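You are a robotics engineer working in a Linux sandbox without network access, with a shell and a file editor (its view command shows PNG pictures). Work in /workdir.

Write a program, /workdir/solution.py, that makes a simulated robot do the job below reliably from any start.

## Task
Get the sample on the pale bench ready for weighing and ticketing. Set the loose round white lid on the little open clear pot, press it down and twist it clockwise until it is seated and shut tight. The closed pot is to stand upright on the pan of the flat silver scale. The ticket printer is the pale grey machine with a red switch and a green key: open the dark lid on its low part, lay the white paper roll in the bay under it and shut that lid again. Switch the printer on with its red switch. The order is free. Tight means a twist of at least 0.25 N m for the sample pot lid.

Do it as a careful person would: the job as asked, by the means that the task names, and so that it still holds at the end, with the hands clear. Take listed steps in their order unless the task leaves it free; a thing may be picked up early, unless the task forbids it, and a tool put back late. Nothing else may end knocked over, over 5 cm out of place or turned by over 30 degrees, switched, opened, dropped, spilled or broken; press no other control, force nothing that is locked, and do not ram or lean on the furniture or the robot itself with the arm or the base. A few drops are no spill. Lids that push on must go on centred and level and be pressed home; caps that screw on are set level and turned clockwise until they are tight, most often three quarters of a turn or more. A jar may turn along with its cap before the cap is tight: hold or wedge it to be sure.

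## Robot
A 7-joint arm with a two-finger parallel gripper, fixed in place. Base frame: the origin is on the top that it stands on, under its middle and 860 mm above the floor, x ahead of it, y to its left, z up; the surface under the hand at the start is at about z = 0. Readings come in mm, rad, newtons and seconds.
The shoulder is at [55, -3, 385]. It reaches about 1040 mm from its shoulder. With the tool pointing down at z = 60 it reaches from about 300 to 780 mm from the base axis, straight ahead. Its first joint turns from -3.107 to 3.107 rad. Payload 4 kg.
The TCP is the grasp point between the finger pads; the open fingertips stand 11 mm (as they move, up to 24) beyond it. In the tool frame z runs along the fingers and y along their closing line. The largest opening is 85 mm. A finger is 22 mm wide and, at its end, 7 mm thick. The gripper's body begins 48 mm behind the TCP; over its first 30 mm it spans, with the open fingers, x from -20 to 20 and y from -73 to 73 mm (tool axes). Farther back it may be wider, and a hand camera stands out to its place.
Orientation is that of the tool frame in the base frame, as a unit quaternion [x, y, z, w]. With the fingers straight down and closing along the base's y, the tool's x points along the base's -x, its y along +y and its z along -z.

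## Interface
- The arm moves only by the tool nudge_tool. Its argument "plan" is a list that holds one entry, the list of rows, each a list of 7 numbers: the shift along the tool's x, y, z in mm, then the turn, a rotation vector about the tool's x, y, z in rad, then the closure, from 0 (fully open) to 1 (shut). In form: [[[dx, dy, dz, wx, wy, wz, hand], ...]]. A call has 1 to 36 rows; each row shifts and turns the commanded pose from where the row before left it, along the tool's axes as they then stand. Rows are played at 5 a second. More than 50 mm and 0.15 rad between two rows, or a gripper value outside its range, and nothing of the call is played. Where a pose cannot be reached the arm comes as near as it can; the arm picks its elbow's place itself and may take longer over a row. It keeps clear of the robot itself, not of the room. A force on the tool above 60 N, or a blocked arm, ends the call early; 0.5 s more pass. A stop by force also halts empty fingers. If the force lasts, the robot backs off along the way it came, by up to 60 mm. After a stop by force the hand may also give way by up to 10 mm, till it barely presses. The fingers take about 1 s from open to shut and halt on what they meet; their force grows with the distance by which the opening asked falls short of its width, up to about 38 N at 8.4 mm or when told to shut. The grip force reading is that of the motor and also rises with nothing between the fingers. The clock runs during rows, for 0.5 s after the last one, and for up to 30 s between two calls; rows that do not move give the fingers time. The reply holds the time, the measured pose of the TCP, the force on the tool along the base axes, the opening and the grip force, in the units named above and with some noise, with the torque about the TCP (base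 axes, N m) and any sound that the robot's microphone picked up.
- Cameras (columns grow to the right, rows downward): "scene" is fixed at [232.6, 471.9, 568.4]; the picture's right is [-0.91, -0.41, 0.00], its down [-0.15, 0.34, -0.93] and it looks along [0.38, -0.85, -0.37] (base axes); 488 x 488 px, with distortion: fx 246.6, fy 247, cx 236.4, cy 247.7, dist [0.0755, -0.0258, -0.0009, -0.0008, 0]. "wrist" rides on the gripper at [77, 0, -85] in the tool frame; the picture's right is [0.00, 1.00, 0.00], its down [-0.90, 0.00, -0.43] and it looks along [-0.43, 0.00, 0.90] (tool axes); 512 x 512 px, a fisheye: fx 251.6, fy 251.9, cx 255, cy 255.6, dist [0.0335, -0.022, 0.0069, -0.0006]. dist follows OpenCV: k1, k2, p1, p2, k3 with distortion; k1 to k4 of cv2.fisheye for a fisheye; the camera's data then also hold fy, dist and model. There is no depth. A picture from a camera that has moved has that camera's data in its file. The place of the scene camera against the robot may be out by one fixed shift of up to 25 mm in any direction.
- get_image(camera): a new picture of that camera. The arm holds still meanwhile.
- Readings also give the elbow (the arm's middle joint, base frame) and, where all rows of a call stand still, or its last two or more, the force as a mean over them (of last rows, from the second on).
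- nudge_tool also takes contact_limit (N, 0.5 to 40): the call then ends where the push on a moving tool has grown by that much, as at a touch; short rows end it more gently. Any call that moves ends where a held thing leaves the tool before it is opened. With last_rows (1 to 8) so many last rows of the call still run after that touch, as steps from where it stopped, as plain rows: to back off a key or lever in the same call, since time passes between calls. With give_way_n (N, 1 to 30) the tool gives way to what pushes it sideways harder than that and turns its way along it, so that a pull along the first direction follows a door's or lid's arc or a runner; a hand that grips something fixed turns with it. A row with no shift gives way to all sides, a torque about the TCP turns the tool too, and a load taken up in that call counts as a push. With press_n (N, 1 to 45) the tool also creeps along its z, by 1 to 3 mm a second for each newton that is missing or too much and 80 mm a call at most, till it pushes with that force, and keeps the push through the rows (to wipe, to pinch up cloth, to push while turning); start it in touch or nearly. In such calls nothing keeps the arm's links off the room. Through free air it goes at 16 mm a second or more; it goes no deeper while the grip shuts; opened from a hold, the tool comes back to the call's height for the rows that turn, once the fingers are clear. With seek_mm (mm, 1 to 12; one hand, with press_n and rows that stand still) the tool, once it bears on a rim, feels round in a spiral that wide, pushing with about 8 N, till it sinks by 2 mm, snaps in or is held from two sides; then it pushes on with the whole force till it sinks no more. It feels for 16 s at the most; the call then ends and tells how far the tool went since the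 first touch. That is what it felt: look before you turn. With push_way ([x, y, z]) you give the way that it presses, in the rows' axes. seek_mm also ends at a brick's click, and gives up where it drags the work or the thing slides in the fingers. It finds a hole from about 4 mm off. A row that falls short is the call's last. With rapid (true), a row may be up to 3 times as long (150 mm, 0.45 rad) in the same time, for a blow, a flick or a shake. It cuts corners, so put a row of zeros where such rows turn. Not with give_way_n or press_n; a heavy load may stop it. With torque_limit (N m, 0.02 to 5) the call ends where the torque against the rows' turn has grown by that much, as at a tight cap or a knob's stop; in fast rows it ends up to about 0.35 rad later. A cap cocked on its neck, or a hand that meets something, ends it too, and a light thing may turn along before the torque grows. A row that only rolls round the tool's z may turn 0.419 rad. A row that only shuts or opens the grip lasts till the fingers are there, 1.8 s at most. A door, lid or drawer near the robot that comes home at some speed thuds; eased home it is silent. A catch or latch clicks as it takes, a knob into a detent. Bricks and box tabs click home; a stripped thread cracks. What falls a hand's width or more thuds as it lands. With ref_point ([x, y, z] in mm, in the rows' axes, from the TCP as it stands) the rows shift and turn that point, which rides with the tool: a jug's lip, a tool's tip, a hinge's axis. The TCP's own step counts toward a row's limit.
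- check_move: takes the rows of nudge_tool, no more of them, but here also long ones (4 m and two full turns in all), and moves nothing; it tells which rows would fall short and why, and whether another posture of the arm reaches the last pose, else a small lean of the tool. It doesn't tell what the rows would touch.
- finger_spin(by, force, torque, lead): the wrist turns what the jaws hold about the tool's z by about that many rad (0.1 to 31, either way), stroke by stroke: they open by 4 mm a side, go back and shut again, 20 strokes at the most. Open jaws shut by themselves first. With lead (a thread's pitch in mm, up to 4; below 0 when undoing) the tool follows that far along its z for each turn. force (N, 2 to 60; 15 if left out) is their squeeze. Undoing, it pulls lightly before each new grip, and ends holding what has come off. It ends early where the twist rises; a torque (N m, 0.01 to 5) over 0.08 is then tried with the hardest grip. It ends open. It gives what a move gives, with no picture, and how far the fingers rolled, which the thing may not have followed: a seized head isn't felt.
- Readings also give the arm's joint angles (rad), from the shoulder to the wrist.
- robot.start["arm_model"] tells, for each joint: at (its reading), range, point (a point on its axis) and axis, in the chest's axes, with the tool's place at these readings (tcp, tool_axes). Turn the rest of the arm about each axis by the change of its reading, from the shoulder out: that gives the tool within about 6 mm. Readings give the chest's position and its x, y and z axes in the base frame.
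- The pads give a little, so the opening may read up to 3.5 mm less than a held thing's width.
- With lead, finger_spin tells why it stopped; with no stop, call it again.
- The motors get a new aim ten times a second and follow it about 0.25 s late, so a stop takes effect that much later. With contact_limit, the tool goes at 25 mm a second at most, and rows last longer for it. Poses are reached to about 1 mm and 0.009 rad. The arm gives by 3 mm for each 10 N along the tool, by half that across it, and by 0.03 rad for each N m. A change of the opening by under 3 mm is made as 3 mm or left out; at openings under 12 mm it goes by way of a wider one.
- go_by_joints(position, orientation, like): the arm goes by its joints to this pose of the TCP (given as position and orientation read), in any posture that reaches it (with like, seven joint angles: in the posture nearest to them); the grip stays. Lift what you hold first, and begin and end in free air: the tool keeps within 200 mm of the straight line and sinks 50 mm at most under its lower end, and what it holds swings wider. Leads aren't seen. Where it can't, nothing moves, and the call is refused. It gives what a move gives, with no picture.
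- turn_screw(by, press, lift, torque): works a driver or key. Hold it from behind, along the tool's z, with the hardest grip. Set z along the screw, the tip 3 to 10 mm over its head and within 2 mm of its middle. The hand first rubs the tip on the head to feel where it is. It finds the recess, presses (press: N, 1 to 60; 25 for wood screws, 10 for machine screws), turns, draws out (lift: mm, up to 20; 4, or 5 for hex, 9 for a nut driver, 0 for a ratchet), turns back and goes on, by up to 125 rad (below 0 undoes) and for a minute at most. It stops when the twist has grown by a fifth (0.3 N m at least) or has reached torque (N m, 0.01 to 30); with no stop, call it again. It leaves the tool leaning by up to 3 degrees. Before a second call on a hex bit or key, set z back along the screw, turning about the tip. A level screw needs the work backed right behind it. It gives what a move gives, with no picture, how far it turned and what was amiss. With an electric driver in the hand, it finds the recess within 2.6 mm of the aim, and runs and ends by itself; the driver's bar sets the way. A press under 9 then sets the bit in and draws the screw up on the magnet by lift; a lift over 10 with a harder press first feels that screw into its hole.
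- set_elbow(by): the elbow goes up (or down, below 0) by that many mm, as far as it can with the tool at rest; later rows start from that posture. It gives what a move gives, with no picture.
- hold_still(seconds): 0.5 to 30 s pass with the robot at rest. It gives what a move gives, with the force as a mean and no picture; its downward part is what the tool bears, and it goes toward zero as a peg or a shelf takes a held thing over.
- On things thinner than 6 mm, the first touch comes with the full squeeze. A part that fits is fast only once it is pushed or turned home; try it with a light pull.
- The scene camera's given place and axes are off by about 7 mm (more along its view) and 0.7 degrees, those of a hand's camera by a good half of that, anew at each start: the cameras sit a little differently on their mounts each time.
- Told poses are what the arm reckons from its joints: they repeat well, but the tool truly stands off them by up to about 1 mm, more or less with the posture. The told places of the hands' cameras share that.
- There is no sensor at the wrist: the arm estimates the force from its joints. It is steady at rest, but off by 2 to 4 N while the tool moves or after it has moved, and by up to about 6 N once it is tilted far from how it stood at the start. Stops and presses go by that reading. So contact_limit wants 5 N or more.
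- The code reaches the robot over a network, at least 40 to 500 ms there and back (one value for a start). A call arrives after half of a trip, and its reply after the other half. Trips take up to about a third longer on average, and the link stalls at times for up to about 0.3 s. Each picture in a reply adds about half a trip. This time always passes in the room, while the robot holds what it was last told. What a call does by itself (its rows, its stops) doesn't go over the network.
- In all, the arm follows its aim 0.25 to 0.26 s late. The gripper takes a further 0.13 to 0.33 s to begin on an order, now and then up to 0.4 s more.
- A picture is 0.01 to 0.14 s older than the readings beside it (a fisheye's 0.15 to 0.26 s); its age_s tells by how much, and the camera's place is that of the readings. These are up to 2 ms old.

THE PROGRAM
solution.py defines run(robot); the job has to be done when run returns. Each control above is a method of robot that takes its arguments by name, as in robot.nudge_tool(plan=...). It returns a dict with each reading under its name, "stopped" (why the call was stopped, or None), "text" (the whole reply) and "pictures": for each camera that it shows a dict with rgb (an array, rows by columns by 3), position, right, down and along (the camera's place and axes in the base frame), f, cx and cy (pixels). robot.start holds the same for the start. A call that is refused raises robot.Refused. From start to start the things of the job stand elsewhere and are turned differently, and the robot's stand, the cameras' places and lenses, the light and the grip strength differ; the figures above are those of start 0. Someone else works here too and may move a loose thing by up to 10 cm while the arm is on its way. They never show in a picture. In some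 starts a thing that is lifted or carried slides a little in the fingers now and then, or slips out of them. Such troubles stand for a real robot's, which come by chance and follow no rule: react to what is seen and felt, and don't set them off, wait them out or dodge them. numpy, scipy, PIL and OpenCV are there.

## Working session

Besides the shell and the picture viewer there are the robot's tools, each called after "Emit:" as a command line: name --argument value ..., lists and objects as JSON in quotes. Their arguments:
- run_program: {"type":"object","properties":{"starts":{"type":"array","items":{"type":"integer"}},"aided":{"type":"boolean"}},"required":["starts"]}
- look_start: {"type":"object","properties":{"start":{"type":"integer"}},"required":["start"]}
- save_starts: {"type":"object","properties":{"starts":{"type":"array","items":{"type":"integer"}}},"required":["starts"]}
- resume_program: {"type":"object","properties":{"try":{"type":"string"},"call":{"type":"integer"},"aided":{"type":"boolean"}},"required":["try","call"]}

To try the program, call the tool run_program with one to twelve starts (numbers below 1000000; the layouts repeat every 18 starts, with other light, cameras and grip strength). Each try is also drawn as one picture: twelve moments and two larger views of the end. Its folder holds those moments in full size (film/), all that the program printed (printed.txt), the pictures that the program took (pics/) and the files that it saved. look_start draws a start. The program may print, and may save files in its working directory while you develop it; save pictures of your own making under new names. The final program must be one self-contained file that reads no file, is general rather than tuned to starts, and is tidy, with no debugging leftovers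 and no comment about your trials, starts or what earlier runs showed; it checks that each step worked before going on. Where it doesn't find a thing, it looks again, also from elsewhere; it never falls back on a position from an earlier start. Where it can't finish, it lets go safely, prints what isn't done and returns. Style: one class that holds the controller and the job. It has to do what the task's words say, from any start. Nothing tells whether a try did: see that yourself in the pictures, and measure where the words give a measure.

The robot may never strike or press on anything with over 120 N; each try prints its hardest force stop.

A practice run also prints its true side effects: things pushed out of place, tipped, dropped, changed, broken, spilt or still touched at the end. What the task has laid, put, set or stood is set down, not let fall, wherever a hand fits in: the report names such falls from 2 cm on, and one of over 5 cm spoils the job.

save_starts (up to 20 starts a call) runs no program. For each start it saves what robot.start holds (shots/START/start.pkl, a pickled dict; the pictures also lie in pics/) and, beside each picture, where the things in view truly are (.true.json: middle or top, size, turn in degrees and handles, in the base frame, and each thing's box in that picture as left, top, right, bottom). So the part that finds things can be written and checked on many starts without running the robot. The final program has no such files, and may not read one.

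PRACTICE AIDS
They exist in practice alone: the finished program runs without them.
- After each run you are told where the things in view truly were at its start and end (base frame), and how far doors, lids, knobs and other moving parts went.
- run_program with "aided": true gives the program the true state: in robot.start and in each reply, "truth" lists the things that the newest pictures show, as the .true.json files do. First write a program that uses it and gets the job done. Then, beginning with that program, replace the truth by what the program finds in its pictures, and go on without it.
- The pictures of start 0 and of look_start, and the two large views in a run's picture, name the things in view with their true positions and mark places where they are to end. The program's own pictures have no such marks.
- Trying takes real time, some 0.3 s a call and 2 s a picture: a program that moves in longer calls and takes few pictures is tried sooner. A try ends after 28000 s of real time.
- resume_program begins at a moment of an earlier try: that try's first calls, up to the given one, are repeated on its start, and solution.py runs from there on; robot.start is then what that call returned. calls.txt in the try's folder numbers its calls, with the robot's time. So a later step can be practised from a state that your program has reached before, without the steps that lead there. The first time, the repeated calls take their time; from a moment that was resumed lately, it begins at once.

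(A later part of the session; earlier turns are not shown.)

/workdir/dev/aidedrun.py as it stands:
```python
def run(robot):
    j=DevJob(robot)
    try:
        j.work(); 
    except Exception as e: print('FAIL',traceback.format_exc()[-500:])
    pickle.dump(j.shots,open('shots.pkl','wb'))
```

Emit:
run_program --starts '[101,102,103,104,105,106,107,108]' --aided true

```text
start 101: the program ran to its end; ended at 363 s after 200 calls; force stops 0; side effects: none; picture: runs/042_start101/film.png
truly, at the start (base frame, mm): sample pot middle [437.0, -51.0, 20.0], turned 146.0 degrees; check scale pan top [360.0, -258.0, 18.0], turned 180.0 degrees; ticket roll lid middle [681.0, -439.0, 110.0], turned to -0.0 degrees (shut 0.0, open 105.0); ticket roll middle [670.0, 62.0, 26.0], turned -110.0 degrees; ticket station power switch middle [713.0, -364.0, 72.0], turned to -8.0 degrees (shut -8.0, open 8.0)
truly, at the end (base frame, mm): sample pot middle [359.0, -257.0, 38.0], turned 66.0 degrees; check scale pan top [360.0, -258.0, 18.0], turned 180.0 degrees; ticket roll lid middle [681.0, -439.0, 110.0], turned to -0.0 degrees (shut 0.0, open 105.0); ticket station power switch middle [713.0, -365.0, 72.0], turned to 8.0 degrees (shut -8.0, open 8.0); sample pot lid middle [359.0, -257.0, 55.0], turned -164.0 degrees; slate blue tester bottle pump middle [260.0, -487.0, 194.0], slid to -0.0 (shut 0.0, open 8.0); check scale middle [360.0, -240.0, 9.0], turned 180.0 degrees; check scale tare button middle [305.0, -154.0, 19.0], slid to -0.0 (shut 0.0, open 2.0); copper brown shampoo bottle pump middle [132.0, -497.0, 206.0], slid to -0.0 (shut 0.0, open 8.0); rubber stamp middle [550.0, -300.0, 39.0], turned -170.0 degrees; slate blue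 tester bottle middle [260.0, -490.0, 88.0], turned 180.0 degrees; ink pad middle [430.0, -470.0, 8.0], turned 180.0 degrees; return slip card middle [580.0, -175.0, 0.0], turned -176.0 degrees; copper brown shampoo bottle middle [130.0, -500.0, 93.0], turned 180.0 degrees; green print key middle [658.0, -366.0, 73.0], slid to -0.0 (shut 0.0, open 4.0); sage green hair oil box flap middle [20.0, -478.0, 152.0], turned to -0.0 degrees (shut 0.0, open 160.0)
truly, parts that move: ticket roll lid turns from 0 (shut) to 105 (open) degrees: -0 at the start, -0 to 103.5 on the way, -0 at the end; ticket station power switch turns from -8 (shut) to 8 (open) degrees: -8 at the start, -8 to 8 on the way, 8 at the end; check scale tare button slides from 0 (shut) to 2 (open) mm: -0 at the start, -0 to -0 on the way, -0 at the end; slate blue tester bottle pump slides from 0 (shut) to 8 (open) mm: -0 at the start, -0 to -0 on the way, -0 at the end; green print key slides from 0 (shut) to 4 (open) mm: -0 at the start, -0 to -0 on the way, -0 at the end; copper brown shampoo bottle pump slides from 0 (shut) to 8 (open) mm: -0 at the start, -0 to -0 on the way, -0 at the end; sage green hair oil box flap turns from 0 (shut) to 160 (open) degrees: -0 at the start, -0 to -0 on the way, -0 at the end; sage green hair oil box flap turns from 0 (shut) to 160 (open) degrees: -0 at the start, -0 to -0 on the way, -0 at the end
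JUMP survey [-1.8 -0.1 -1.7  1.6 -0.1  1.5 -2.9] [0.  0.  0.  1.6 0.  1.5 3.1]
JUMP approach [-0.4  1.4 -1.5  1.2 -1.6 -1.7  3.1] [0.1 0.8 0.  0.8 0.1 1.6 1.1]
grip roll 51.9 39.3; held [ 2.1 -0.8  1.6] 1.0; bay 6.0 [ 3.2 56.2 91.6] 91.7
JUMP approach [-0.8  1.3 -1.4  1.6 -1.6 -1.5  3.1] [-0.2  0.5  0.   1.4  0.   1.3  2.4]
grip lid 50.8 18.2; neck [ 0.3  0.4 -0.1] 0.0 0.81 turned -3.6 (142, 120)
tight [ 6.9 -1.3 -2.6] 45.2 17.2 (133, 74) probe 53.1 (130, 66)
grip closed pot 50.0 18.1; The job is done.

start 102: the program ran to its end; ended at 385 s after 240 calls; force stops 0; side effects: none; picture: runs/042_start102/film.png
truly, at the start (base frame, mm): sample pot middle [694.0, -13.0, 20.0], turned 120.0 degrees; check scale pan top [540.0, 258.0, 18.0], turned 0.0 degrees; ticket roll lid middle [219.0, 439.0, 110.0], turned to -0.0 degrees (shut 0.0, open 105.0); ticket roll middle [322.0, -61.0, 26.0], turned 171.0 degrees; ticket station power switch middle [187.0, 364.0, 72.0], turned to -8.0 degrees (shut -8.0, open 8.0); sample pot lid middle [380.0, 40.0, 6.0], turned 0.0 degrees; check scale tare button middle [595.0, 154.0, 19.0], slid to -0.0 (shut 0.0, open 2.0); check scale middle [540.0, 240.0, 9.0], turned 0.0 degrees; return slip card middle [320.0, 175.0, 0.0], turned 4.0 degrees; rubber stamp middle [350.0, 300.0, 39.0], turned 10.0 degrees
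truly, at the end (base frame, mm): sample pot middle [542.0, 259.0, 38.0], turned 102.0 degrees; check scale pan top [540.0, 258.0, 18.0], turned 0.0 degrees; ticket roll lid middle [219.0, 439.0, 110.0], turned to -0.0 degrees (shut 0.0, open 105.0); ticket station power switch middle [187.0, 364.0, 72.0], turned to 8.0 degrees (shut -8.0, open 8.0); sample pot lid middle [542.0, 259.0, 55.0], turned 77.0 degrees; check scale middle [540.0, 240.0, 9.0], turned 0.0 degrees; slate blue tester bottle pump middle [640.0, 487.0, 194.0], slid to -0.0 (shut 0.0, open 8.0); check scale tare button middle [595.0, 154.0, 19.0], slid to -0.0 (shut 0.0, open 2.0); rubber stamp middle [350.0, 300.0, 39.0], turned 10.0 degrees; slate blue tester bottle middle [640.0, 490.0, 88.0], turned 0.0 degrees; return slip card middle [320.0, 175.0, 0.0], turned 4.0 degrees; copper brown shampoo bottle pump middle [768.0, 496.0, 206.0], slid to -0.0 (shut 0.0, open 8.0); ink pad middle [470.0, 470.0, 8.0], turned 0.0 degrees; green print key middle [242.0, 365.0, 73.0], slid to -0.0 (shut 0.0, open 4.0); price ticket station plug middle [360.0, 558.0, 85.0], turned 0.0 degrees; copper brown shampoo bottle middle [770.0, 500.0, 93.0], turned 0.0 degrees
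truly, parts that move: ticket roll lid turns from 0 (shut) to 105 (open) degrees: -0 at the start, -0 to 105 on the way, -0 at the end; ticket station power switch turns from -8 (shut) to 8 (open) degrees: -8 at the start, -8 to 8 on the way, 8 at the end; check scale tare button slides from 0 (shut) to 2 (open) mm: -0 at the start, -0 to -0 on the way, -0 at the end; green print key slides from 0 (shut) to 4 (open) mm: -0 at the start, -0 to -0 on the way, -0 at the end; spray bottle trigger turns from 0 (shut) to 20 (open) degrees: -0 at the start, -0 to -0 on the way, -0 at the end; slate blue tester bottle pump slides from 0 (shut) to 8 (open) mm: -0 at the start, -0 to -0 on the way, -0 at the end; copper brown shampoo bottle pump slides from 0 (shut) to 8 (open) mm: -0 at the start, -0 to -0 on the way, -0 at the end; hair oil box flap turns from 0 (shut) to 160 (open) degrees: -0 at the start, -0 to -0 on the way, -0 at the end
grip roll 52.0 38.9; JUMP load_printer [ 0.1  0.5  0.4  2.4 -0.8  0.3  0.9] [-0.2  0.5  0.   2.4  0.   0.2  0.1]
held [ 1.  -0.1  2.3] 1.0; STOP ['touch', 'lay_roll'] stopped in row 1: the held thing left the tool; the commanded pose is  [219. 447. 116.] 40.3
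Setback: the roll slipped out of the fingers.
JUMP attempt [-0.7  0.8 -1.3  2.2 -0.5  0.7  2.4] [ 0.2  0.4  0.   2.3 -1.   1.3  3.1]
JUMP look_at_printer [-0.3  0.4 -0.7  2.3 -0.9  1.   2.9] [ 0.2  0.3  0.   2.3 -1.   1.3  3. ]
grip lid 50.8 18.5; neck [-0.3  0.2  0.3] 0.0 0.89 turned -3.6 (344, 93)
tight [14.7 -2.2 -0.8] 44.8 14.4 (334, 37) STOP ['<genexpr>', 'tighten_lid'] stopped in row 2: the arm was blocked; the commanded pose is now the m [715. -16.  68.] 12.1
probe 11.8 STOP ['<genexpr>', 'tighten_lid'] stopped in row 2: the held thing left the tool; the commanded pose is  [719. -17.  68.] 16.0
probe 8.3 (335, -82)
Setback: the lid did not take the full twist.
tight [16.4 -3.5  0.4] 4.3 13.7 (335, -149) probe 11.8 probe 18.7 (334, 103)
grip closed pot 50.0 17.8; The job is done.

start 103: the program ran to its end; ended at 428 s after 221 calls; force stops 0; side effects: none; picture: runs/042_start103/film.png
truly, at the start (base frame, mm): sample pot middle [244.0, 149.0, 20.0], turned 87.0 degrees; check scale pan top [437.0, 72.0, 18.0], turned -135.0 degrees; ticket roll lid middle [792.0, 172.0, 110.0], turned to -0.0 degrees (shut 0.0, open 105.0); ticket roll middle [573.0, 488.0, 26.0], turned -6.0 degrees; ticket station power switch middle [762.0, 247.0, 72.0], turned to -8.0 degrees (shut -8.0, open 8.0); slate blue tester bottle pump middle [528.0, -160.0, 194.0], slid to -0.0 (shut 0.0, open 8.0); rubber stamp middle [601.0, 177.0, 39.0], turned -125.0 degrees; green print key middle [723.0, 207.0, 73.0], slid to -0.0 (shut 0.0, open 4.0); check scale middle [424.0, 85.0, 9.0], turned -135.0 degrees; return slip card middle [534.0, 286.0, 0.0], turned -131.0 degrees; check scale tare button middle [325.0, 107.0, 19.0], slid to -0.0 (shut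 0.0, open 2.0); price ticket station plug middle [776.0, -13.0, 85.0], turned -135.0 degrees; ink pad middle [636.0, -28.0, 8.0], turned -135.0 degrees
truly, at the end (base frame, mm): sample pot middle [438.0, 72.0, 38.0], turned -10.0 degrees; check scale pan top [437.0, 72.0, 18.0], turned -135.0 degrees; ticket roll lid middle [792.0, 171.0, 110.0], turned to -0.0 degrees (shut 0.0, open 105.0); ticket station power switch middle [762.0, 247.0, 72.0], turned to 8.0 degrees (shut -8.0, open 8.0); sample pot lid middle [438.0, 72.0, 55.0], turned -136.0 degrees; slate blue tester bottle pump middle [528.0, -160.0, 194.0], slid to -0.0 (shut 0.0, open 8.0); check scale middle [424.0, 85.0, 9.0], turned -135.0 degrees; check scale tare button middle [325.0, 107.0, 19.0], slid to -0.0 (shut 0.0, open 2.0); copper brown shampoo bottle pump middle [444.0, -258.0, 206.0], slid to -0.0 (shut 0.0, open 8.0); slate blue tester bottle middle [530.0, -163.0, 88.0], turned -135.0 degrees; rubber stamp middle [601.0, 177.0, 39.0], turned -125.0 degrees; ink pad middle [636.0, -28.0, 8.0], turned -135.0 degrees; return slip card middle [534.0, 286.0, 0.0], turned -131.0 degrees; copper brown shampoo bottle middle [445.0, -262.0, 93.0], turned -135.0 degrees; green print key middle [724.0, 207.0, 73.0], slid to -0.0 (shut 0.0, open 4.0); sage green hair oil box flap middle [352.0, -324.0, 152.0], turned to -0.0 degrees (shut 0.0, open 160.0)
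truly, parts that move: ticket roll lid turns from 0 (shut) to 105 (open) degrees: -0 at the start, -0 to 104.2 on the way, -0 at the end; ticket station power switch turns from -8 (shut) to 8 (open) degrees: -8 at the start, -8 to 8 on the way, 8 at the end; slate blue tester bottle pump slides from 0 (shut) to 8 (open) mm: -0 at the start, -0 to -0 on the way, -0 at the end; green print key slides from 0 (shut) to 4 (open) mm: -0 at the start, -0 to -0 on the way, -0 at the end; check scale tare button slides from 0 (shut) to 2 (open) mm: -0 at the start, -0 to -0 on the way, -0 at the end; copper brown shampoo bottle pump slides from 0 (shut) to 8 (open) mm: -0 at the start, -0 to -0 on the way, -0 at the end; sage green hair oil box flap turns from 0 (shut) to 160 (open) degrees: -0 at the start, -0 to -0 on the way, -0 at the end; sage green hair oil box flap turns from 0 (shut) to 160 (open) degrees: -0 at the start, -0 to -0 on the way, -0 at the end
grip roll 52.1 38.6; held [-0.5 -0.2  0.3] 0.96; bay 8.0 [-1.  57.  92.3] 92.2
JUMP load_printer [-0.7  0.8 -0.9  1.6  0.3  0.1  0.5] [-0.2  0.6  0.   1.6 -1.5  0.5  1.9]
JUMP look_at_printer [ 0.2  0.5  0.2  1.9 -2.   0.4  2.2] [ 0.1  0.5  0.   1.9 -2.1  0.3  2.3]
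JUMP approach [-0.9  0.3 -1.8  2.1 -2.9 -1.2  2.8] [ 0.7 -0.1  0.   2.1  0.   1.2  0. ]
refused
grip pot 44.4 17.7; JUMP approach [-0.   0.5 -1.2  1.7 -2.7 -1.3  2.6] [ 0.8  0.3  0.   1.7 -0.   1.2 -0.1]
grip lid 50.4 17.5; neck [-0.5  0.2 -5.8] 0.0 0.76 neck [-1.   0.6 -5.8] 0.0 0.73 neck [ 0.2  1.2 -0.5] 0.0 0.71 turned -3.5 (248, 60)
tight [ 5.3  4.7 -1.8] 45.5 14.9 (239, 7) probe 52.9 (234, -10)
grip closed pot 50.4 17.3; The job is done.

start 104: the program ran to its end; ended at 317 s after 206 calls; force stops 0; side effects: none; picture: runs/042_start104/film.png
truly, at the start (base frame, mm): sample pot middle [410.0, 88.0, 20.0], turned 3.0 degrees; check scale pan top [410.0, -258.0, 18.0], turned 180.0 degrees; ticket roll lid middle [731.0, -439.0, 110.0], turned to -0.0 degrees (shut 0.0, open 105.0); ticket roll middle [925.0, -49.0, 26.0], turned -127.0 degrees; slate blue tester bottle pump middle [310.0, -487.0, 194.0], slid to -0.0 (shut 0.0, open 8.0); copper brown shampoo bottle pump middle [182.0, -497.0, 206.0], slid to -0.0 (shut 0.0, open 8.0); white price ticket middle [300.0, -700.0, 457.0], turned 180.0 degrees
truly, at the end (base frame, mm): sample pot middle [409.0, -258.0, 38.0], turned -96.0 degrees; check scale pan top [410.0, -258.0, 18.0], turned 180.0 degrees; ticket roll lid middle [731.0, -518.0, 173.0], turned to 103.1 degrees (shut 0.0, open 105.0); ticket roll middle [1037.0, 15.0, 26.0], turned 147.0 degrees; sample pot lid middle [409.0, -258.0, 55.0], turned -161.0 degrees; slate blue tester bottle pump middle [310.0, -487.0, 194.0], slid to -0.0 (shut 0.0, open 8.0); check scale middle [410.0, -240.0, 9.0], turned 180.0 degrees; check scale tare button middle [355.0, -154.0, 19.0], slid to -0.0 (shut 0.0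, open 2.0); copper brown shampoo bottle pump middle [182.0, -497.0, 206.0], slid to -0.0 (shut 0.0, open 8.0); slate blue tester bottle middle [310.0, -490.0, 88.0], turned 180.0 degrees; rubber stamp middle [600.0, -300.0, 39.0], turned -170.0 degrees; ink pad middle [480.0, -470.0, 8.0], turned 180.0 degrees; return slip card middle [630.0, -175.0, 0.0], turned -176.0 degrees; copper brown shampoo bottle middle [180.0, -500.0, 93.0], turned 180.0 degrees; green print key middle [708.0, -365.0, 73.0], slid to -0.0 (shut 0.0, open 4.0); sage green hair oil box flap middle [70.0, -478.0, 152.0], turned to -0.0 degrees (shut 0.0, open 160.0)
truly, parts that move: ticket roll lid turns from 0 (shut) to 105 (open) degrees: -0 at the start, -0 to 103.1 on the way, 103.1 at the end; slate blue tester bottle pump slides from 0 (shut) to 8 (open) mm: -0 at the start, -0 to -0 on the way, -0 at the end; copper brown shampoo bottle pump slides from 0 (shut) to 8 (open) mm: -0 at the start, -0 to -0 on the way, -0 at the end; plum shampoo box flap turns from 0 (shut) to 160 (open) degrees: -0 at the start, -0 to -0 on the way, -0 at the end; sage green hair oil box flap turns from 0 (shut) to 160 (open) degrees: -0 at the start, -0 to -0 on the way, -0 at the end; sage green hair oil box flap turns from 0 (shut) to 160 (open) degrees: -0 at the start, -0 to -0 on the way, -0 at the end; coral body wash bottle pump slides from 0 (shut) to 8 (open) mm: -0 at the start, -0 to -0 on the way, -0 at the end; ticket station power switch turns from -8 (shut) to 8 (open) degrees: -8 at the start, -8 to 8 on the way, 8 at the end
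Setback: the fingers missed the roll.
Setback: the hand cannot get at the roll.
Setback: the hand cannot get at the roll.
Setback: the hand cannot get at the roll.
Setback: the hand cannot get at the roll.
Setback: the hand cannot get at the roll.
grip lid 50.8 17.6; neck [ 0.3  0.4 -5.8] 0.0 0.48 neck [-1.1  0.5 -0.4] 0.0 0.47 turned -3.2 (307, -24)
tight [ 7.4  0.6 -1.5] 44.5 13.5 (299, -79) probe 53.7 (295, -96)
grip closed pot 50.5 18.0; Not done: the paper roll is not in the shut printer.

start 105: the program ran to its end; ended at 410 s after 223 calls; force stops 0; side effects: none; picture: runs/042_start105/film.png
truly, at the start (base frame, mm): sample pot middle [386.0, 118.0, 20.0], turned 160.0 degrees; check scale pan top [360.0, -258.0, 18.0], turned 180.0 degrees; ticket roll lid middle [681.0, -439.0, 110.0], turned to -0.0 degrees (shut 0.0, open 105.0); ticket roll middle [914.0, -16.0, 26.0], turned -84.0 degrees; slate blue tester bottle pump middle [260.0, -487.0, 194.0], slid to -0.0 (shut 0.0, open 8.0); copper brown shampoo bottle pump middle [132.0, -497.0, 206.0], slid to -0.0 (shut 0.0, open 8.0); white price ticket middle [250.0, -700.0, 457.0], turned 180.0 degrees; white scalp cream tube middle [290.0, -740.0, 559.0], turned -179.0 degrees; slate blue tester bottle middle [260.0, -490.0, 88.0], turned 180.0 degrees; sage green hair oil box flap middle [20.0, -478.0, 152.0], turned to -0.0 degrees (shut 0.0, open 160.0); white scalp cream tube middle [144.0, -740.0, 559.0], turned -179.0 degrees; copper brown shampoo bottle middle [130.0, -500.0, 93.0], turned 180.0 degrees; sage green hair oil box flap middle [-70.0, -458.0, 152.0], turned to -0.0 degrees (shut 0.0, open 160.0)
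truly, at the end (base frame, mm): sample pot middle [361.0, -258.0, 38.0], turned 58.0 degrees; check scale pan top [360.0, -258.0, 18.0], turned 180.0 degrees; ticket roll lid middle [681.0, -439.0, 110.0], turned to -0.0 degrees (shut 0.0, open 105.0); ticket station power switch middle [713.0, -364.0, 72.0], turned to 8.0 degrees (shut -8.0, open 8.0); sample pot lid middle [361.0, -258.0, 55.0], turned -163.0 degrees; slate blue tester bottle pump middle [260.0, -487.0, 194.0], slid to -0.0 (shut 0.0, open 8.0); check scale middle [360.0, -240.0, 9.0], turned 180.0 degrees; check scale tare button middle [305.0, -154.0, 19.0], slid to -0.0 (shut 0.0, open 2.0); rubber stamp middle [550.0, -300.0, 39.0], turned -170.0 degrees; copper brown shampoo bottle pump middle [132.0, -497.0, 206.0], slid to -0.0 (shut 0.0, open 8.0); slate blue tester bottle middle [260.0, -490.0, 88.0], turned 180.0 degrees; ink pad middle [430.0, -470.0, 8.0], turned 180.0 degrees; return slip card middle [580.0, -175.0, 0.0], turned -176.0 degrees; green print key middle [658.0, -365.0, 73.0], slid to -0.0 (shut 0.0, open 4.0); copper brown shampoo bottle middle [130.0, -500.0, 93.0], turned 180.0 degrees; price ticket station plug middle [540.0, -558.0, 85.0], turned 180.0 degrees
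truly, parts that move: ticket roll lid turns from 0 (shut) to 105 (open) degrees: -0 at the start, -0 to 103.4 on the way, -0 at the end; slate blue tester bottle pump slides from 0 (shut) to 8 (open) mm: -0 at the start, -0 to -0 on the way, -0 at the end; copper brown shampoo bottle pump slides from 0 (shut) to 8 (open) mm: -0 at the start, -0 to -0 on the way, -0 at the end; sage green hair oil box flap turns from 0 (shut) to 160 (open) degrees: -0 at the start, -0 to -0 on the way, -0 at the end; sage green hair oil box flap turns from 0 (shut) to 160 (open) degrees: -0 at the start, -0 to -0 on the way, -0 at the end; hair oil box flap turns from 0 (shut) to 160 (open) degrees: -0 at the start, -0 to -0 on the way, -0 at the end; plum shampoo box flap turns from 0 (shut) to 160 (open) degrees: -0 at the start, -0 to -0 on the way, -0 at the end; green print key slides from 0 (shut) to 4 (open) mm: -0 at the start, -0 to -0 on the way, -0 at the end
JUMP approach [-0.5  1.3 -1.1  1.1 -1.6 -1.1  3.1] [-0.   1.1  0.   0.3  0.   1.3  1.7]
grip roll 51.5 34.9; held [1.9 0.5 2. ] 1.0; bay 6.0 [ 2.9 55.9 90.9] 91.7
JUMP approach [-0.8  0.5 -1.6  2.  -2.6 -1.2  2.5] [0.3 0.  0.  2.  0.  1.1 0. ]
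refused
grip pot 44.9 20.5; JUMP approach [-0.6  0.4 -1.2  1.8 -2.7 -1.2  2.8] [ 0.2  0.2  0.   1.8 -0.   1.1  0.1]
grip lid 50.8 20.3; neck [-0.   0.2 -5.8] 0.0 0.57 neck [-1.   1.3 -6.1] 0.0 0.55 neck [-0.   0.6 -0.4] 0.0 0.63 turned -3.2 (150, 132)
tight [ 6.9  0.9 -2.1] 42.9 14.7 (141, 76) probe 51.5 (139, 58)
grip closed pot 50.4 20.0; The job is done.

start 106: the program ran to its end; ended at 341 s after 190 calls; force stops 0; side effects: none; picture: runs/042_start106/film.png
truly, at the start (base frame, mm): sample pot middle [426.0, 61.0, 20.0], turned -5.0 degrees; check scale pan top [360.0, -258.0, 18.0], turned 180.0 degrees; ticket roll lid middle [681.0, -439.0, 110.0], turned to -0.0 degrees (shut 0.0, open 105.0); ticket roll middle [614.0, 43.0, 26.0], turned -102.0 degrees; ticket station power switch middle [713.0, -364.0, 72.0], turned to -8.0 degrees (shut -8.0, open 8.0)
truly, at the end (base frame, mm): sample pot middle [361.0, -258.0, 38.0], turned -117.0 degrees; check scale pan top [360.0, -258.0, 18.0], turned 180.0 degrees; ticket roll lid middle [681.0, -439.0, 110.0], turned to -0.0 degrees (shut 0.0, open 105.0); ticket station power switch middle [713.0, -364.0, 72.0], turned to 8.0 degrees (shut -8.0, open 8.0); sample pot lid middle [361.0, -258.0, 55.0], turned -178.0 degrees; slate blue tester bottle pump middle [260.0, -487.0, 194.0], slid to -0.0 (shut 0.0, open 8.0); check scale middle [360.0, -240.0, 9.0], turned 180.0 degrees; check scale tare button middle [305.0, -154.0, 19.0], slid to -0.0 (shut 0.0, open 2.0); rubber stamp middle [550.0, -300.0, 39.0], turned -170.0 degrees; copper brown shampoo bottle pump middle [132.0, -497.0, 206.0], slid to -0.0 (shut 0.0, open 8.0); slate blue tester bottle middle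 [260.0, -490.0, 88.0], turned 180.0 degrees; ink pad middle [430.0, -470.0, 8.0], turned 180.0 degrees; return slip card middle [580.0, -175.0, 0.0], turned -176.0 degrees; copper brown shampoo bottle middle [130.0, -500.0, 93.0], turned 180.0 degrees; green print key middle [658.0, -365.0, 73.0], slid to -0.0 (shut 0.0, open 4.0); sage green hair oil box flap middle [20.0, -478.0, 152.0], turned to -0.0 degrees (shut 0.0, open 160.0)
truly, parts that move: ticket roll lid turns from 0 (shut) to 105 (open) degrees: -0 at the start, -0 to 105 on the way, -0 at the end; ticket station power switch turns from -8 (shut) to 8 (open) degrees: -8 at the start, -8 to 8 on the way, 8 at the end; check scale tare button slides from 0 (shut) to 2 (open) mm: -0 at the start, -0 to -0 on the way, -0 at the end; slate blue tester bottle pump slides from 0 (shut) to 8 (open) mm: -0 at the start, -0 to -0 on the way, -0 at the end; green print key slides from 0 (shut) to 4 (open) mm: -0 at the start, -0 to -0 on the way, -0 at the end; copper brown shampoo bottle pump slides from 0 (shut) to 8 (open) mm: -0 at the start, -0 to -0 on the way, -0 at the end; sage green hair oil box flap turns from 0 (shut) to 160 (open) degrees: -0 at the start, -0 to -0 on the way, -0 at the end; sage green hair oil box flap turns from 0 (shut) to 160 (open) degrees: -0 at the start, -0 to -0 on the way, -0 at the end
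JUMP approach [-0.5  1.4 -1.5  1.4 -1.6 -1.7  3.1] [0.1 0.6 0.  1.1 0.1 1.4 1.3]
grip roll 52.0 44.9; held [ 2.1 -0.1  2.2] 1.0; bay 6.0 [ 1.5 56.2 90.9] 91.7
grip lid 50.8 16.3; neck [-0.1  0.7 -0.2] 0.0 0.56 turned -3.2 (311, -32)
tight [ 6.8  1.4 -1.2] 43.5 16.8 (302, -90) probe 54.0 (298, -116)
grip closed pot 50.4 19.7; The job is done.

start 107: the program ran to its end; ended at 400 s after 231 calls; force stops 0; side effects: none; picture: runs/042_start107/film.png
truly, at the start (base frame, mm): sample pot middle [207.0, -200.0, 20.0], turned -16.0 degrees; check scale pan top [72.0, -437.0, 18.0], turned 135.0 degrees; ticket roll lid middle [172.0, -792.0, 110.0], turned to -0.0 degrees (shut 0.0, open 105.0); ticket roll middle [571.0, -486.0, 26.0], turned -171.0 degrees; slate blue tester bottle pump middle [-160.0, -528.0, 194.0], slid to -0.0 (shut 0.0, open 8.0); copper brown shampoo bottle pump middle [-258.0, -444.0, 206.0], slid to -0.0 (shut 0.0, open 8.0); white price ticket middle [-318.0, -671.0, 457.0], turned 135.0 degrees; slate blue tester bottle middle [-163.0, -530.0, 88.0], turned 135.0 degrees; sage green hair oil box flap middle [-324.0, -352.0, 152.0], turned to -0.0 degrees (shut 0.0, open 160.0)
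truly, at the end (base frame, mm): sample pot middle [72.0, -437.0, 38.0], turned -119.0 degrees; check scale pan top [72.0, -437.0, 18.0], turned 135.0 degrees; ticket roll lid middle [171.0, -792.0, 110.0], turned to -0.0 degrees (shut 0.0, open 105.0); ticket station power switch middle [247.0, -762.0, 72.0], turned to 8.0 degrees (shut -8.0, open 8.0); sample pot lid middle [72.0, -437.0, 55.0], turned 132.0 degrees; slate blue tester bottle pump middle [-160.0, -528.0, 194.0], slid to -0.0 (shut 0.0, open 8.0); check scale middle [85.0, -424.0, 9.0], turned 135.0 degrees; check scale tare button middle [107.0, -325.0, 19.0], slid to -0.0 (shut 0.0, open 2.0); copper brown shampoo bottle pump middle [-258.0, -444.0, 206.0], slid to -0.0 (shut 0.0, open 8.0); rubber stamp middle [177.0, -601.0, 39.0], turned 145.0 degrees; slate blue tester bottle middle [-163.0, -530.0, 88.0], turned 135.0 degrees; ink pad middle [-28.0, -636.0, 8.0], turned 135.0 degrees; return slip card middle [286.0, -534.0, 0.0], turned 139.0 degrees; copper brown shampoo bottle middle [-262.0, -445.0, 93.0], turned 135.0 degrees; green print key middle [207.0, -723.0, 73.0], slid to -0.0 (shut 0.0, open 4.0); sage green hair oil box flap middle [-324.0, -352.0, 152.0], turned to -0.0 degrees (shut 0.0, open 160.0)
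truly, parts that move: ticket roll lid turns from 0 (shut) to 105 (open) degrees: -0 at the start, -0 to 103.2 on the way, -0 at the end; slate blue tester bottle pump slides from 0 (shut) to 8 (open) mm: -0 at the start, -0 to -0 on the way, -0 at the end; copper brown shampoo bottle pump slides from 0 (shut) to 8 (open) mm: -0 at the start, -0 to -0 on the way, -0 at the end; sage green hair oil box flap turns from 0 (shut) to 160 (open) degrees: -0 at the start, -0 to -0 on the way, -0 at the end; sage green hair oil box flap turns from 0 (shut) to 160 (open) degrees: -0 at the start, -0 to -0 on the way, -0 at the end; check scale tare button slides from 0 (shut) to 2 (open) mm: -0 at the start, -0 to -0 on the way, -0 at the end; sage green hair oil box flap turns from 0 (shut) to 160 (open) degrees: -0 at the start, -0 to -0 on the way, -0 at the end; green print key slides from 0 (shut) to 4 (open) mm: -0 at the start, -0 to -0 on the way, -0 at the end
MISS survey pot
JUMP approach [-1.   1.1 -0.8  0.5 -2.6 -1.6  0.8] [-0.8  1.   0.   0.5 -0.2  1.6 -2.1]
grip roll 51.8 37.0; held [-1.8  0.4  3.1] 1.0; bay 14.0 [ 2.3 57.1 93. ] 93.9
JUMP attempt [-0.5  0.8  0.9  1.6 -2.4 -0.3  2. ] [-1.   0.7  0.   1.6  1.5  0.7 -1.6]
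MISS survey closed pot
grip pot 44.6 16.2; grip lid 50.8 16.9; neck [ 0.1 -0.1 -0.6] 0.0 0.76 turned -3.3 (263, -43)
tight [ 4.4 -6.  -1.4] 46.2 14.8 (253, -100) probe 53.5 (251, -119)
grip closed pot 50.4 18.5; The job is done.

start 108: the program ran to its end; ended at 415 s after 204 calls; force stops 0; side effects: none; picture: runs/042_start108/film.png
truly, at the start (base frame, mm): sample pot middle [280.0, -102.0, 20.0], turned 30.0 degrees; check scale pan top [360.0, -308.0, 18.0], turned 180.0 degrees; ticket roll lid middle [681.0, -489.0, 110.0], turned to -0.0 degrees (shut 0.0, open 105.0); ticket roll middle [658.0, -38.0, 26.0], turned 48.0 degrees; copper brown shampoo bottle pump middle [132.0, -547.0, 206.0], slid to -0.0 (shut 0.0, open 8.0); slate blue tester bottle pump middle [260.0, -537.0, 194.0], slid to -0.0 (shut 0.0, open 8.0); sage green hair oil box flap middle [20.0, -528.0, 152.0], turned to -0.0 degrees (shut 0.0, open 160.0); white price ticket middle [250.0, -750.0, 457.0], turned 180.0 degrees; slate blue tester bottle middle [260.0, -540.0, 88.0], turned 180.0 degrees; copper brown shampoo bottle middle [130.0, -550.0, 93.0], turned 180.0 degrees; sage green hair oil box flap middle [-70.0, -508.0, 152.0], turned to -0.0 degrees (shut 0.0, open 160.0); hair oil box flap middle [-65.0, -238.0, 152.0], turned to -0.0 degrees (shut 0.0, open 160.0); white scalp cream tube middle [215.0, -790.0, 559.0], turned -30.0 degrees; white scalp cream tube middle [144.0, -790.0, 559.0], turned -179.0 degrees; navy hair mask tube middle [-50.0, -380.0, 104.0], turned -168.0 degrees; white scalp cream tube middle [290.0, -790.0, 559.0], turned -179.0 degrees
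truly, at the end (base frame, mm): sample pot middle [359.0, -306.0, 38.0], turned -81.0 degrees; check scale pan top [360.0, -308.0, 18.0], turned 180.0 degrees; ticket roll lid middle [681.0, -489.0, 110.0], turned to -0.0 degrees (shut 0.0, open 105.0); sample pot lid middle [359.0, -306.0, 55.0], turned 164.0 degrees; slate blue tester bottle pump middle [260.0, -537.0, 194.0], slid to -0.0 (shut 0.0, open 8.0); check scale middle [360.0, -290.0, 9.0], turned 180.0 degrees; check scale tare button middle [305.0, -204.0, 19.0], slid to -0.0 (shut 0.0, open 2.0); rubber stamp middle [550.0, -350.0, 39.0], turned -170.0 degrees; copper brown shampoo bottle pump middle [132.0, -547.0, 206.0], slid to -0.0 (shut 0.0, open 8.0); slate blue tester bottle middle [260.0, -540.0, 88.0], turned 180.0 degrees; ink pad middle [430.0, -520.0, 8.0], turned 180.0 degrees; return slip card middle [580.0, -225.0, 0.0], turned -176.0 degrees; copper brown shampoo bottle middle [130.0, -550.0, 93.0], turned 180.0 degrees; green print key middle [658.0, -415.0, 73.0], slid to -0.0 (shut 0.0, open 4.0); price ticket station plug middle [540.0, -608.0, 85.0], turned 180.0 degrees; sage green hair oil box flap middle [20.0, -528.0, 152.0], turned to -0.0 degrees (shut 0.0, open 160.0)
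truly, parts that move: ticket roll lid turns from 0 (shut) to 105 (open) degrees: -0 at the start, -0 to 103.1 on the way, -0 at the end; copper brown shampoo bottle pump slides from 0 (shut) to 8 (open) mm: -0 at the start, -0 to -0 on the way, -0 at the end; slate blue tester bottle pump slides from 0 (shut) to 8 (open) mm: -0 at the start, -0 to -0 on the way, -0 at the end; sage green hair oil box flap turns from 0 (shut) to 160 (open) degrees: -0 at the start, -0 to -0 on the way, -0 at the end; sage green hair oil box flap turns from 0 (shut) to 160 (open) degrees: -0 at the start, -0 to -0 on the way, -0 at the end; hair oil box flap turns from 0 (shut) to 160 (open) degrees: -0 at the start, -0 to -0 on the way, -0 at the end; plum shampoo box flap turns from 0 (shut) to 160 (open) degrees: -0 at the start, -0 to -0 on the way, -0 at the end; ticket station power switch turns from -8 (shut) to 8 (open) degrees: -8 at the start, -8 to 8 on the way, 8 at the end
JUMP approach [-0.5  1.4 -1.5  1.1 -1.6 -1.8  3.1] [0.  0.8 0.  0.8 0.2 1.7 0.8]
grip roll 52.1 41.5; held [ 2.5 -0.5  2.8] 1.0; bay 12.0 [ 1.3 57.  92.6] 93.3
JUMP attempt [ 0.3  0.8  0.9  1.6 -2.4 -0.2  2. ] [-0.2  0.7  0.   1.6  1.6  0.7 -1.7]
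grip pot 44.3 19.3; grip lid 50.8 20.1; neck [-0.  -0.   0.1] 0.0 0.76 turned -3.3 (259, 2)
tight [ 6.8 -2.2 -0.9] 43.4 15.2 (248, -54) probe 56.4 (244, -80)
grip closed pot 50.5 20.9; The job is done.
```

```bash
cd /workdir; ls; ls src dev; wc -l src/*.py; cat dev/mk.sh
```

```text
__pycache__
dev
pics
runs
shots
solution.py
src
start0
dev:
_e.py
aidedbase.py
aidedrun.py
cal.py
cal2.py
crop.py
devjob.py
e1.py
e10.py
e2.py
e3.py
e4.py
e5.py
e6.py
e7.py
e8.py
e9.py
ed.py
g1.py
g2.py
g3.py
kin.py
lay.py
lib.py
m_scene0.png
m_scene1.png
m_scene2.png
m_wrist0.png
m_wrist1.png
m_wrist2.png
mk.sh
mont.py
mounts.pkl
rep.py
s.png
sheet.py
ss.py
summ.py
t.py
t1.py
t10.py
t2.py
t3.py
t4.py
t5.py
t6.py
t7.py
t8.py
t9.py
vis.py

src:
a_head.py
b_math.py
d_vision.py
e_things.py
m_motion.py
p_job.py
   37 src/a_head.py
   64 src/b_math.py
  182 src/d_vision.py
  186 src/e_things.py
  170 src/m_motion.py
  441 src/p_job.py
 1080 total
cd /workdir; cat src/[a-y]_*.py dev/aidedbase.py ${1:-dev/aidedrun.py} > solution.py; python3 -m py_compile solution.py
```

```bash
cd /workdir; cat src/a_head.py src/b_math.py src/m_motion.py
```

```text
"""Loads the ticket printer and switches it on, caps the sample pot and stands it on the scale.

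Lengths are in mm and angles in rad. A pose is a pair (position, rotation matrix). The bench top is z = 0.
The printer's own frame lies on the bench under the middle of its lid's hinge, with x along the hinge toward
the tall part and y toward the front. The scale's y points to its display.
"""
from collections import namedtuple
from contextlib import suppress
from itertools import cycle, product

import cv2
import numpy as np
from scipy.optimize import least_squares
from scipy.spatial.transform import Rotation

DEG = np.pi / 180
ACROSS, AHEAD, UP = np.eye(3)
OPEN = 85.0
STILL = [0.0] * 6
TIGHT = 0.25

POT_RADIUS, POT_HEIGHT = 22.5, 40.0
LID_RADIUS, LID_HEIGHT = 25.2, 12.0
CLOSED_HEIGHT = 43.0
ROLL_RADIUS, ROLL_LENGTH, CORE_RADIUS = 26.0, 78.0, 11.5
PAN = np.array([0.0, -18.0, 18.0])
HINGE = np.array([0.0, 0.0, 110.0])
BAY = np.array([2.0, 55.0, 35.0])
SWITCH = np.array([34.0, 142.0, 82.0])
BULK = {"printer": [((-66, -5, 0), (190, 146, 113)), ((68, -5, 0), (190, 138, 190)), ((-45, 130, 0), (48, 166, 37))],
        "scale": [((-85, -110, 0), (85, 110, 22))],
        "pot": [((-23, -23, 0), (23, 23, 40))]}

OVER_BENCH, OVER_PRINTER = 130.0, 300.0
SCALE_VIEWS = ((20, 0, 190), (-50, 0, 170), (90, 50, 190))
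FROM_FRONT = [(bearing, tilt) for tilt in (60, 52, 68) for bearing in (-60, -45, -75, -90, -105, -120)]
FROM_SIDE = [(bearing, tilt) for tilt in (55, 47, 63) for bearing in (-20, -30, -10)]

def unit(v):
    v = np.asarray(v, float)
    return v / (np.linalg.norm(v, axis=-1, keepdims=True) + 1e-12)


def wrap(angle, period=2 * np.pi):
    return (angle + period / 2) % period - period / 2


def turn(rotvec):
    return Rotation.from_rotvec(rotvec).as_matrix()


def heading(angle):
    return np.array([np.cos(angle), np.sin(angle), 0.0])


def direction(v):
    return np.arctan2(v[1], v[0])


def tool_axes(yaw, lean=(0.0, 0.0)):
    """Fingers down with the camera toward yaw, then swung so that they point off by the vector lean."""
    return turn([lean[1], -lean[0], 0.0]) @ turn(UP * yaw) @ np.diag([1.0, -1.0, -1.0])


def leaning(yaw, tilt):
    """Fingers tilted toward yaw, with the camera on the upper side."""
    return tool_axes(yaw, tilt * heading(yaw))


def yaw_and_lean(axes):
    lean = unit(axes[:2, 2]) * np.arccos(np.clip(-axes[2, 2], -1, 1))
    return direction(turn([-lean[1], lean[0], 0.0]) @ axes[:, 0]), lean


def tip_length(width):
    """How far the fingertips stand beyond the TCP at this opening."""
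    return np.sqrt(57.5 ** 2 - (width / 2 - 5.5) ** 2) - 33.0


def strain(joints):
    """How far the wrist's two rolling joints are turned."""
    return max(abs(joints[4]), abs(joints[6]))


def hand_points(width):
    """Corners of the fingers, knuckles, body and camera in the tool's frame."""
    half, tip = width / 2, tip_length(width)
    corners = [(11, half, tip), (11, half + 8, tip), (9, half + 14, tip - 8), (9, half + 14, tip - 26), (14, half + 32, tip - 48),
               (20, 70, -80), (34, 34, -110), (34, 34, -170), (34, 34, -240)]
    camera = [(95, y, z) for y in (-45, 0, 45) for z in (-75, -100)]
    return np.array([(a * x, b * y, z) for x, y, z in corners for a in (-1, 1) for b in (-1, 1)] + camera, float)


def round_hinge(along, radius, degrees):
    """A point of the printer's frame on the arc of its lid."""
    return HINGE + turn(ACROSS * degrees * DEG) @ (along, radius, 0.0)


def check(condition, trouble):
    if not condition:
        raise RuntimeError(trouble)

class Job:
    def __init__(self, robot):
        self.robot = robot
        self.reading = robot.start
        model = robot.start["arm_model"]
        joints = np.array(model["point"]) + robot.start["chest position"]
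        self.shoulder = np.array([joints[0, 0], joints[0, 1], joints[1, 2]])
        self.upper_arm = np.linalg.norm(joints[3] - joints[1])
        self.forearm = np.linalg.norm(joints[5] - joints[3])
        self.hand_length = np.linalg.norm(np.array(model["tcp"]) - model["point"][5])
        self.reach = (255.0, self.upper_arm + self.forearm - 10.0)
        self.opening = OPEN
        self.aim = None
        self.heard = ""
        self.take(robot.start)
        self.mount = np.zeros(6)
        self.sweep = 1 if self.bearing(self.position) > 0 else -1
        self.survey_radii = cycle((470.0, 560.0, 380.0))
        self.places = {}
        self.held = None
        self.view = None
        self.loaded = False
        self.bay_tilt = 0.0

    # ------------------------------------------------------------------ moving

    def take(self, reply):
        self.reading = reply
        self.position = np.array(reply["position"], float)
        self.axes = Rotation.from_quat(reply["orientation"]).as_matrix()
        self.width = reply["width"]
        self.heard += str(reply.get("heard") or "")
        return reply

    def wrist(self, position, axes):
        """The wrist's centre, from the shoulder."""
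        return position - self.hand_length * axes[:, 2] - self.shoulder

    def bearing(self, position):
        return direction(position[:2] - self.shoulder[:2])

    def postures(self, position, axes):
        """The joint angles for a pose with the elbow straight up and the wrist folded either way, the usual way first."""
        wrist = self.wrist(position, axes)
        span = np.linalg.norm(wrist)
        bend = np.arccos(np.clip((span ** 2 - self.upper_arm ** 2 - self.forearm ** 2) / (2 * self.upper_arm * self.forearm), -1, 1))
        lift = np.arccos(wrist[2] / span) - np.arctan2(self.forearm * np.sin(bend), self.upper_arm + self.forearm * np.cos(bend))
        hand = (turn(UP * direction(wrist)) @ turn(AHEAD * (lift + bend))).T @ axes @ turn(UP * np.pi)
        roll, pitch = direction(hand[:, 2]), np.arccos(np.clip(hand[2, 2], -1, 1))
        twist = direction((turn(UP * roll) @ turn(AHEAD * pitch)).T @ hand[:, 0])
        return [np.array([direction(wrist), lift, 0.0, bend, wrap(fold - roll), pitch * np.cos(fold), wrap(fold - twist)])
                for fold in ((0.0, np.pi) if abs(roll) < 2.2 else (np.pi, 0.0))]

    def reachable(self, position, axes, margin=0.0):
        joints = self.postures(position, axes)[0]
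        span = np.linalg.norm(self.wrist(position, axes))
        return self.reach[0] + margin <= span <= self.reach[1] - margin and abs(joints[5]) < 1.95 and strain(joints) < 2.6

    def into_reach(self, position, axes):
        """The nearest position at this height that the wrist can serve."""
        wrist = self.wrist(position, axes)
        near, far = np.sqrt(np.maximum(np.square(self.reach) - wrist[2] ** 2, 150.0 ** 2))
        out = np.hypot(*wrist[:2])
        return position + heading(direction(wrist)) * (np.clip(out, near, far) - out)

    def play(self, rows, **limits):
        """Plays rows of shifts and turns at the present opening; returns why they stopped, if they did."""
        rows = [[*map(float, row), float(1 - self.opening / OPEN)] for row in rows]
        for first in range(0, len(rows), 36):
            reply = self.take(self.robot.nudge_tool(plan=[rows[first:first + 36]], **limits))
            if reply["stopped"]:
                break
        if reply["stopped"] or "press_n" in limits:
            self.aim = None
        if self.held and (self.width < self.held["width"] - 2 or "left the tool" in (reply["stopped"] or "")):
            name = self.held["name"]
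            if self.width < self.held["width"] - 1.5:
                self.note_held_place()
                self.held = None
            raise RuntimeError(f"the {name} slipped out of the fingers")
        return reply["stopped"]

    def follow(self, poses, step=35.0, **limits):
        """Moves in straight lines through the poses; returns why it stopped, if it did."""
        position, axes = self.aim or (self.position, self.axes)
        rows = []
        for goal, goal_axes in poses:
            spin = Rotation.from_matrix(axes.T @ goal_axes).as_rotvec()
            count = max(1, int(np.ceil(max(np.linalg.norm(goal - position) / step, np.linalg.norm(spin) / 0.14))))
            for i in range(count):
                rows.append([*(axes @ turn(spin * i / count)).T @ (goal - position) / count, *spin / count])
            position, axes = goal, goal_axes
        self.aim = (position, axes)
        return self.play(rows, **limits)

    def off_aim(self, position, axes):
        """The distance from a pose, with a turn counted at 150 mm from its axis."""
        spin = Rotation.from_matrix(self.axes.T @ axes).magnitude()
        return max(np.linalg.norm(self.position - position), 150 * spin)

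    def move(self, position, axes=None, step=35.0, within=2.0):
        """A straight move through free air, corrected by the readings."""
        axes = (self.aim or (None, self.axes))[1] if axes is None else axes
        for _ in range(3):
            stopped = self.follow([(position, axes)], step)
            if not stopped and self.off_aim(position, axes) < within:
                break
            self.aim = None
        return self.off_aim(position, axes) < 4.0

    def swing(self, position, axes, step=45.0):
        """Moves round the robot to a pose, turning the wrist the way that avoids its stop."""
        def polar(p, r, twist_now):
            yaw, lean = yaw_and_lean(r)
            wrist_bearing = direction(self.wrist(p, r)) + twist_now
            offset = p - self.shoulder
            return np.array([direction(offset), np.hypot(*offset[:2]), p[2], wrist_bearing + wrap(yaw - wrist_bearing), *lean])

        roll, pitch, twist = self.reading["joint angles"][4:]
        start = polar(*(self.aim or (self.position, self.axes)), twist + roll * np.cos(pitch))
        end = polar(position, axes, 0.0)
        change = np.abs(end - start)
        count = int(max(np.hypot(change[0] * max(start[1], end[1]), np.hypot(*change[1:3])) / step,
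                        np.linalg.norm(change[3:]) / 0.13)) + 1
        poses = []
        for s in np.linspace(start, end, count + 1)[1:-1]:
            between = tool_axes(s[3], s[4:])
            point = self.shoulder * [1, 1, 0] + s[1] * heading(s[0]) + s[2] * UP
            poses.append((self.into_reach(point, between), between))
        return self.follow(poses + [(position, axes)], step=48.0)

    def straighten(self, position, axes):
        """Brings the arm back to a plain posture at this pose if its elbow has drifted or its wrist is near a stop."""
        line = unit(self.wrist(self.position, self.axes))
        elbow = np.array(self.reading["elbow"]) - self.shoulder
        elbow -= line * (elbow @ line)
        if np.linalg.norm(elbow) > 60 and unit(elbow) @ unit(UP - line * line[2]) < np.cos(25 * DEG):
            self.take(self.robot.set_elbow(by=400))
            self.aim = None
        usual, other = self.postures(position, axes)
        serving = [usual, other] if strain(other) < 2.6 else [usual]
        if all(np.abs(self.reading["joint angles"] - joints).max() > 1.2 for joints in serving):
            lift = UP * max(0.0, (OVER_BENCH if self.held else OVER_PRINTER + 50) - min(position[2], self.position[2]))
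            self.follow([(self.into_reach(self.position + lift, self.axes), self.axes)])
            position = self.into_reach(position + lift, axes)
            with suppress(self.robot.Refused):
                self.take(self.robot.go_by_joints(position=position.tolist(), like=self.postures(position, axes)[0].tolist(),
                                                  orientation=Rotation.from_matrix(axes).as_quat().tolist()))
            self.aim = None

    def travel(self, position, axes, height):
        """Goes to a pose by way of a clear height."""
        if self.position[2] < height - 5:
            self.follow([(self.into_reach(self.position + UP * (height - self.position[2]), self.axes), self.axes)])
        self.straighten(self.position, self.axes)
        above = self.into_reach(position + UP * max(0.0, height - position[2]), axes)
        self.swing(above, axes)
        self.straighten(above, axes)
        check(self.move(position, axes), "the arm fell short of its goal")

    def grip(self, opening):
        self.opening = opening
        self.play([STILL] * 4)
        return self.width

    def touch(self, position, force=6.0, step=2.5):
        """Moves slowly toward a position; true if something was met on the way."""
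        axes = (self.aim or (None, self.axes))[1]
        return bool(self.follow([(position, axes)], step, contact_limit=force))
```

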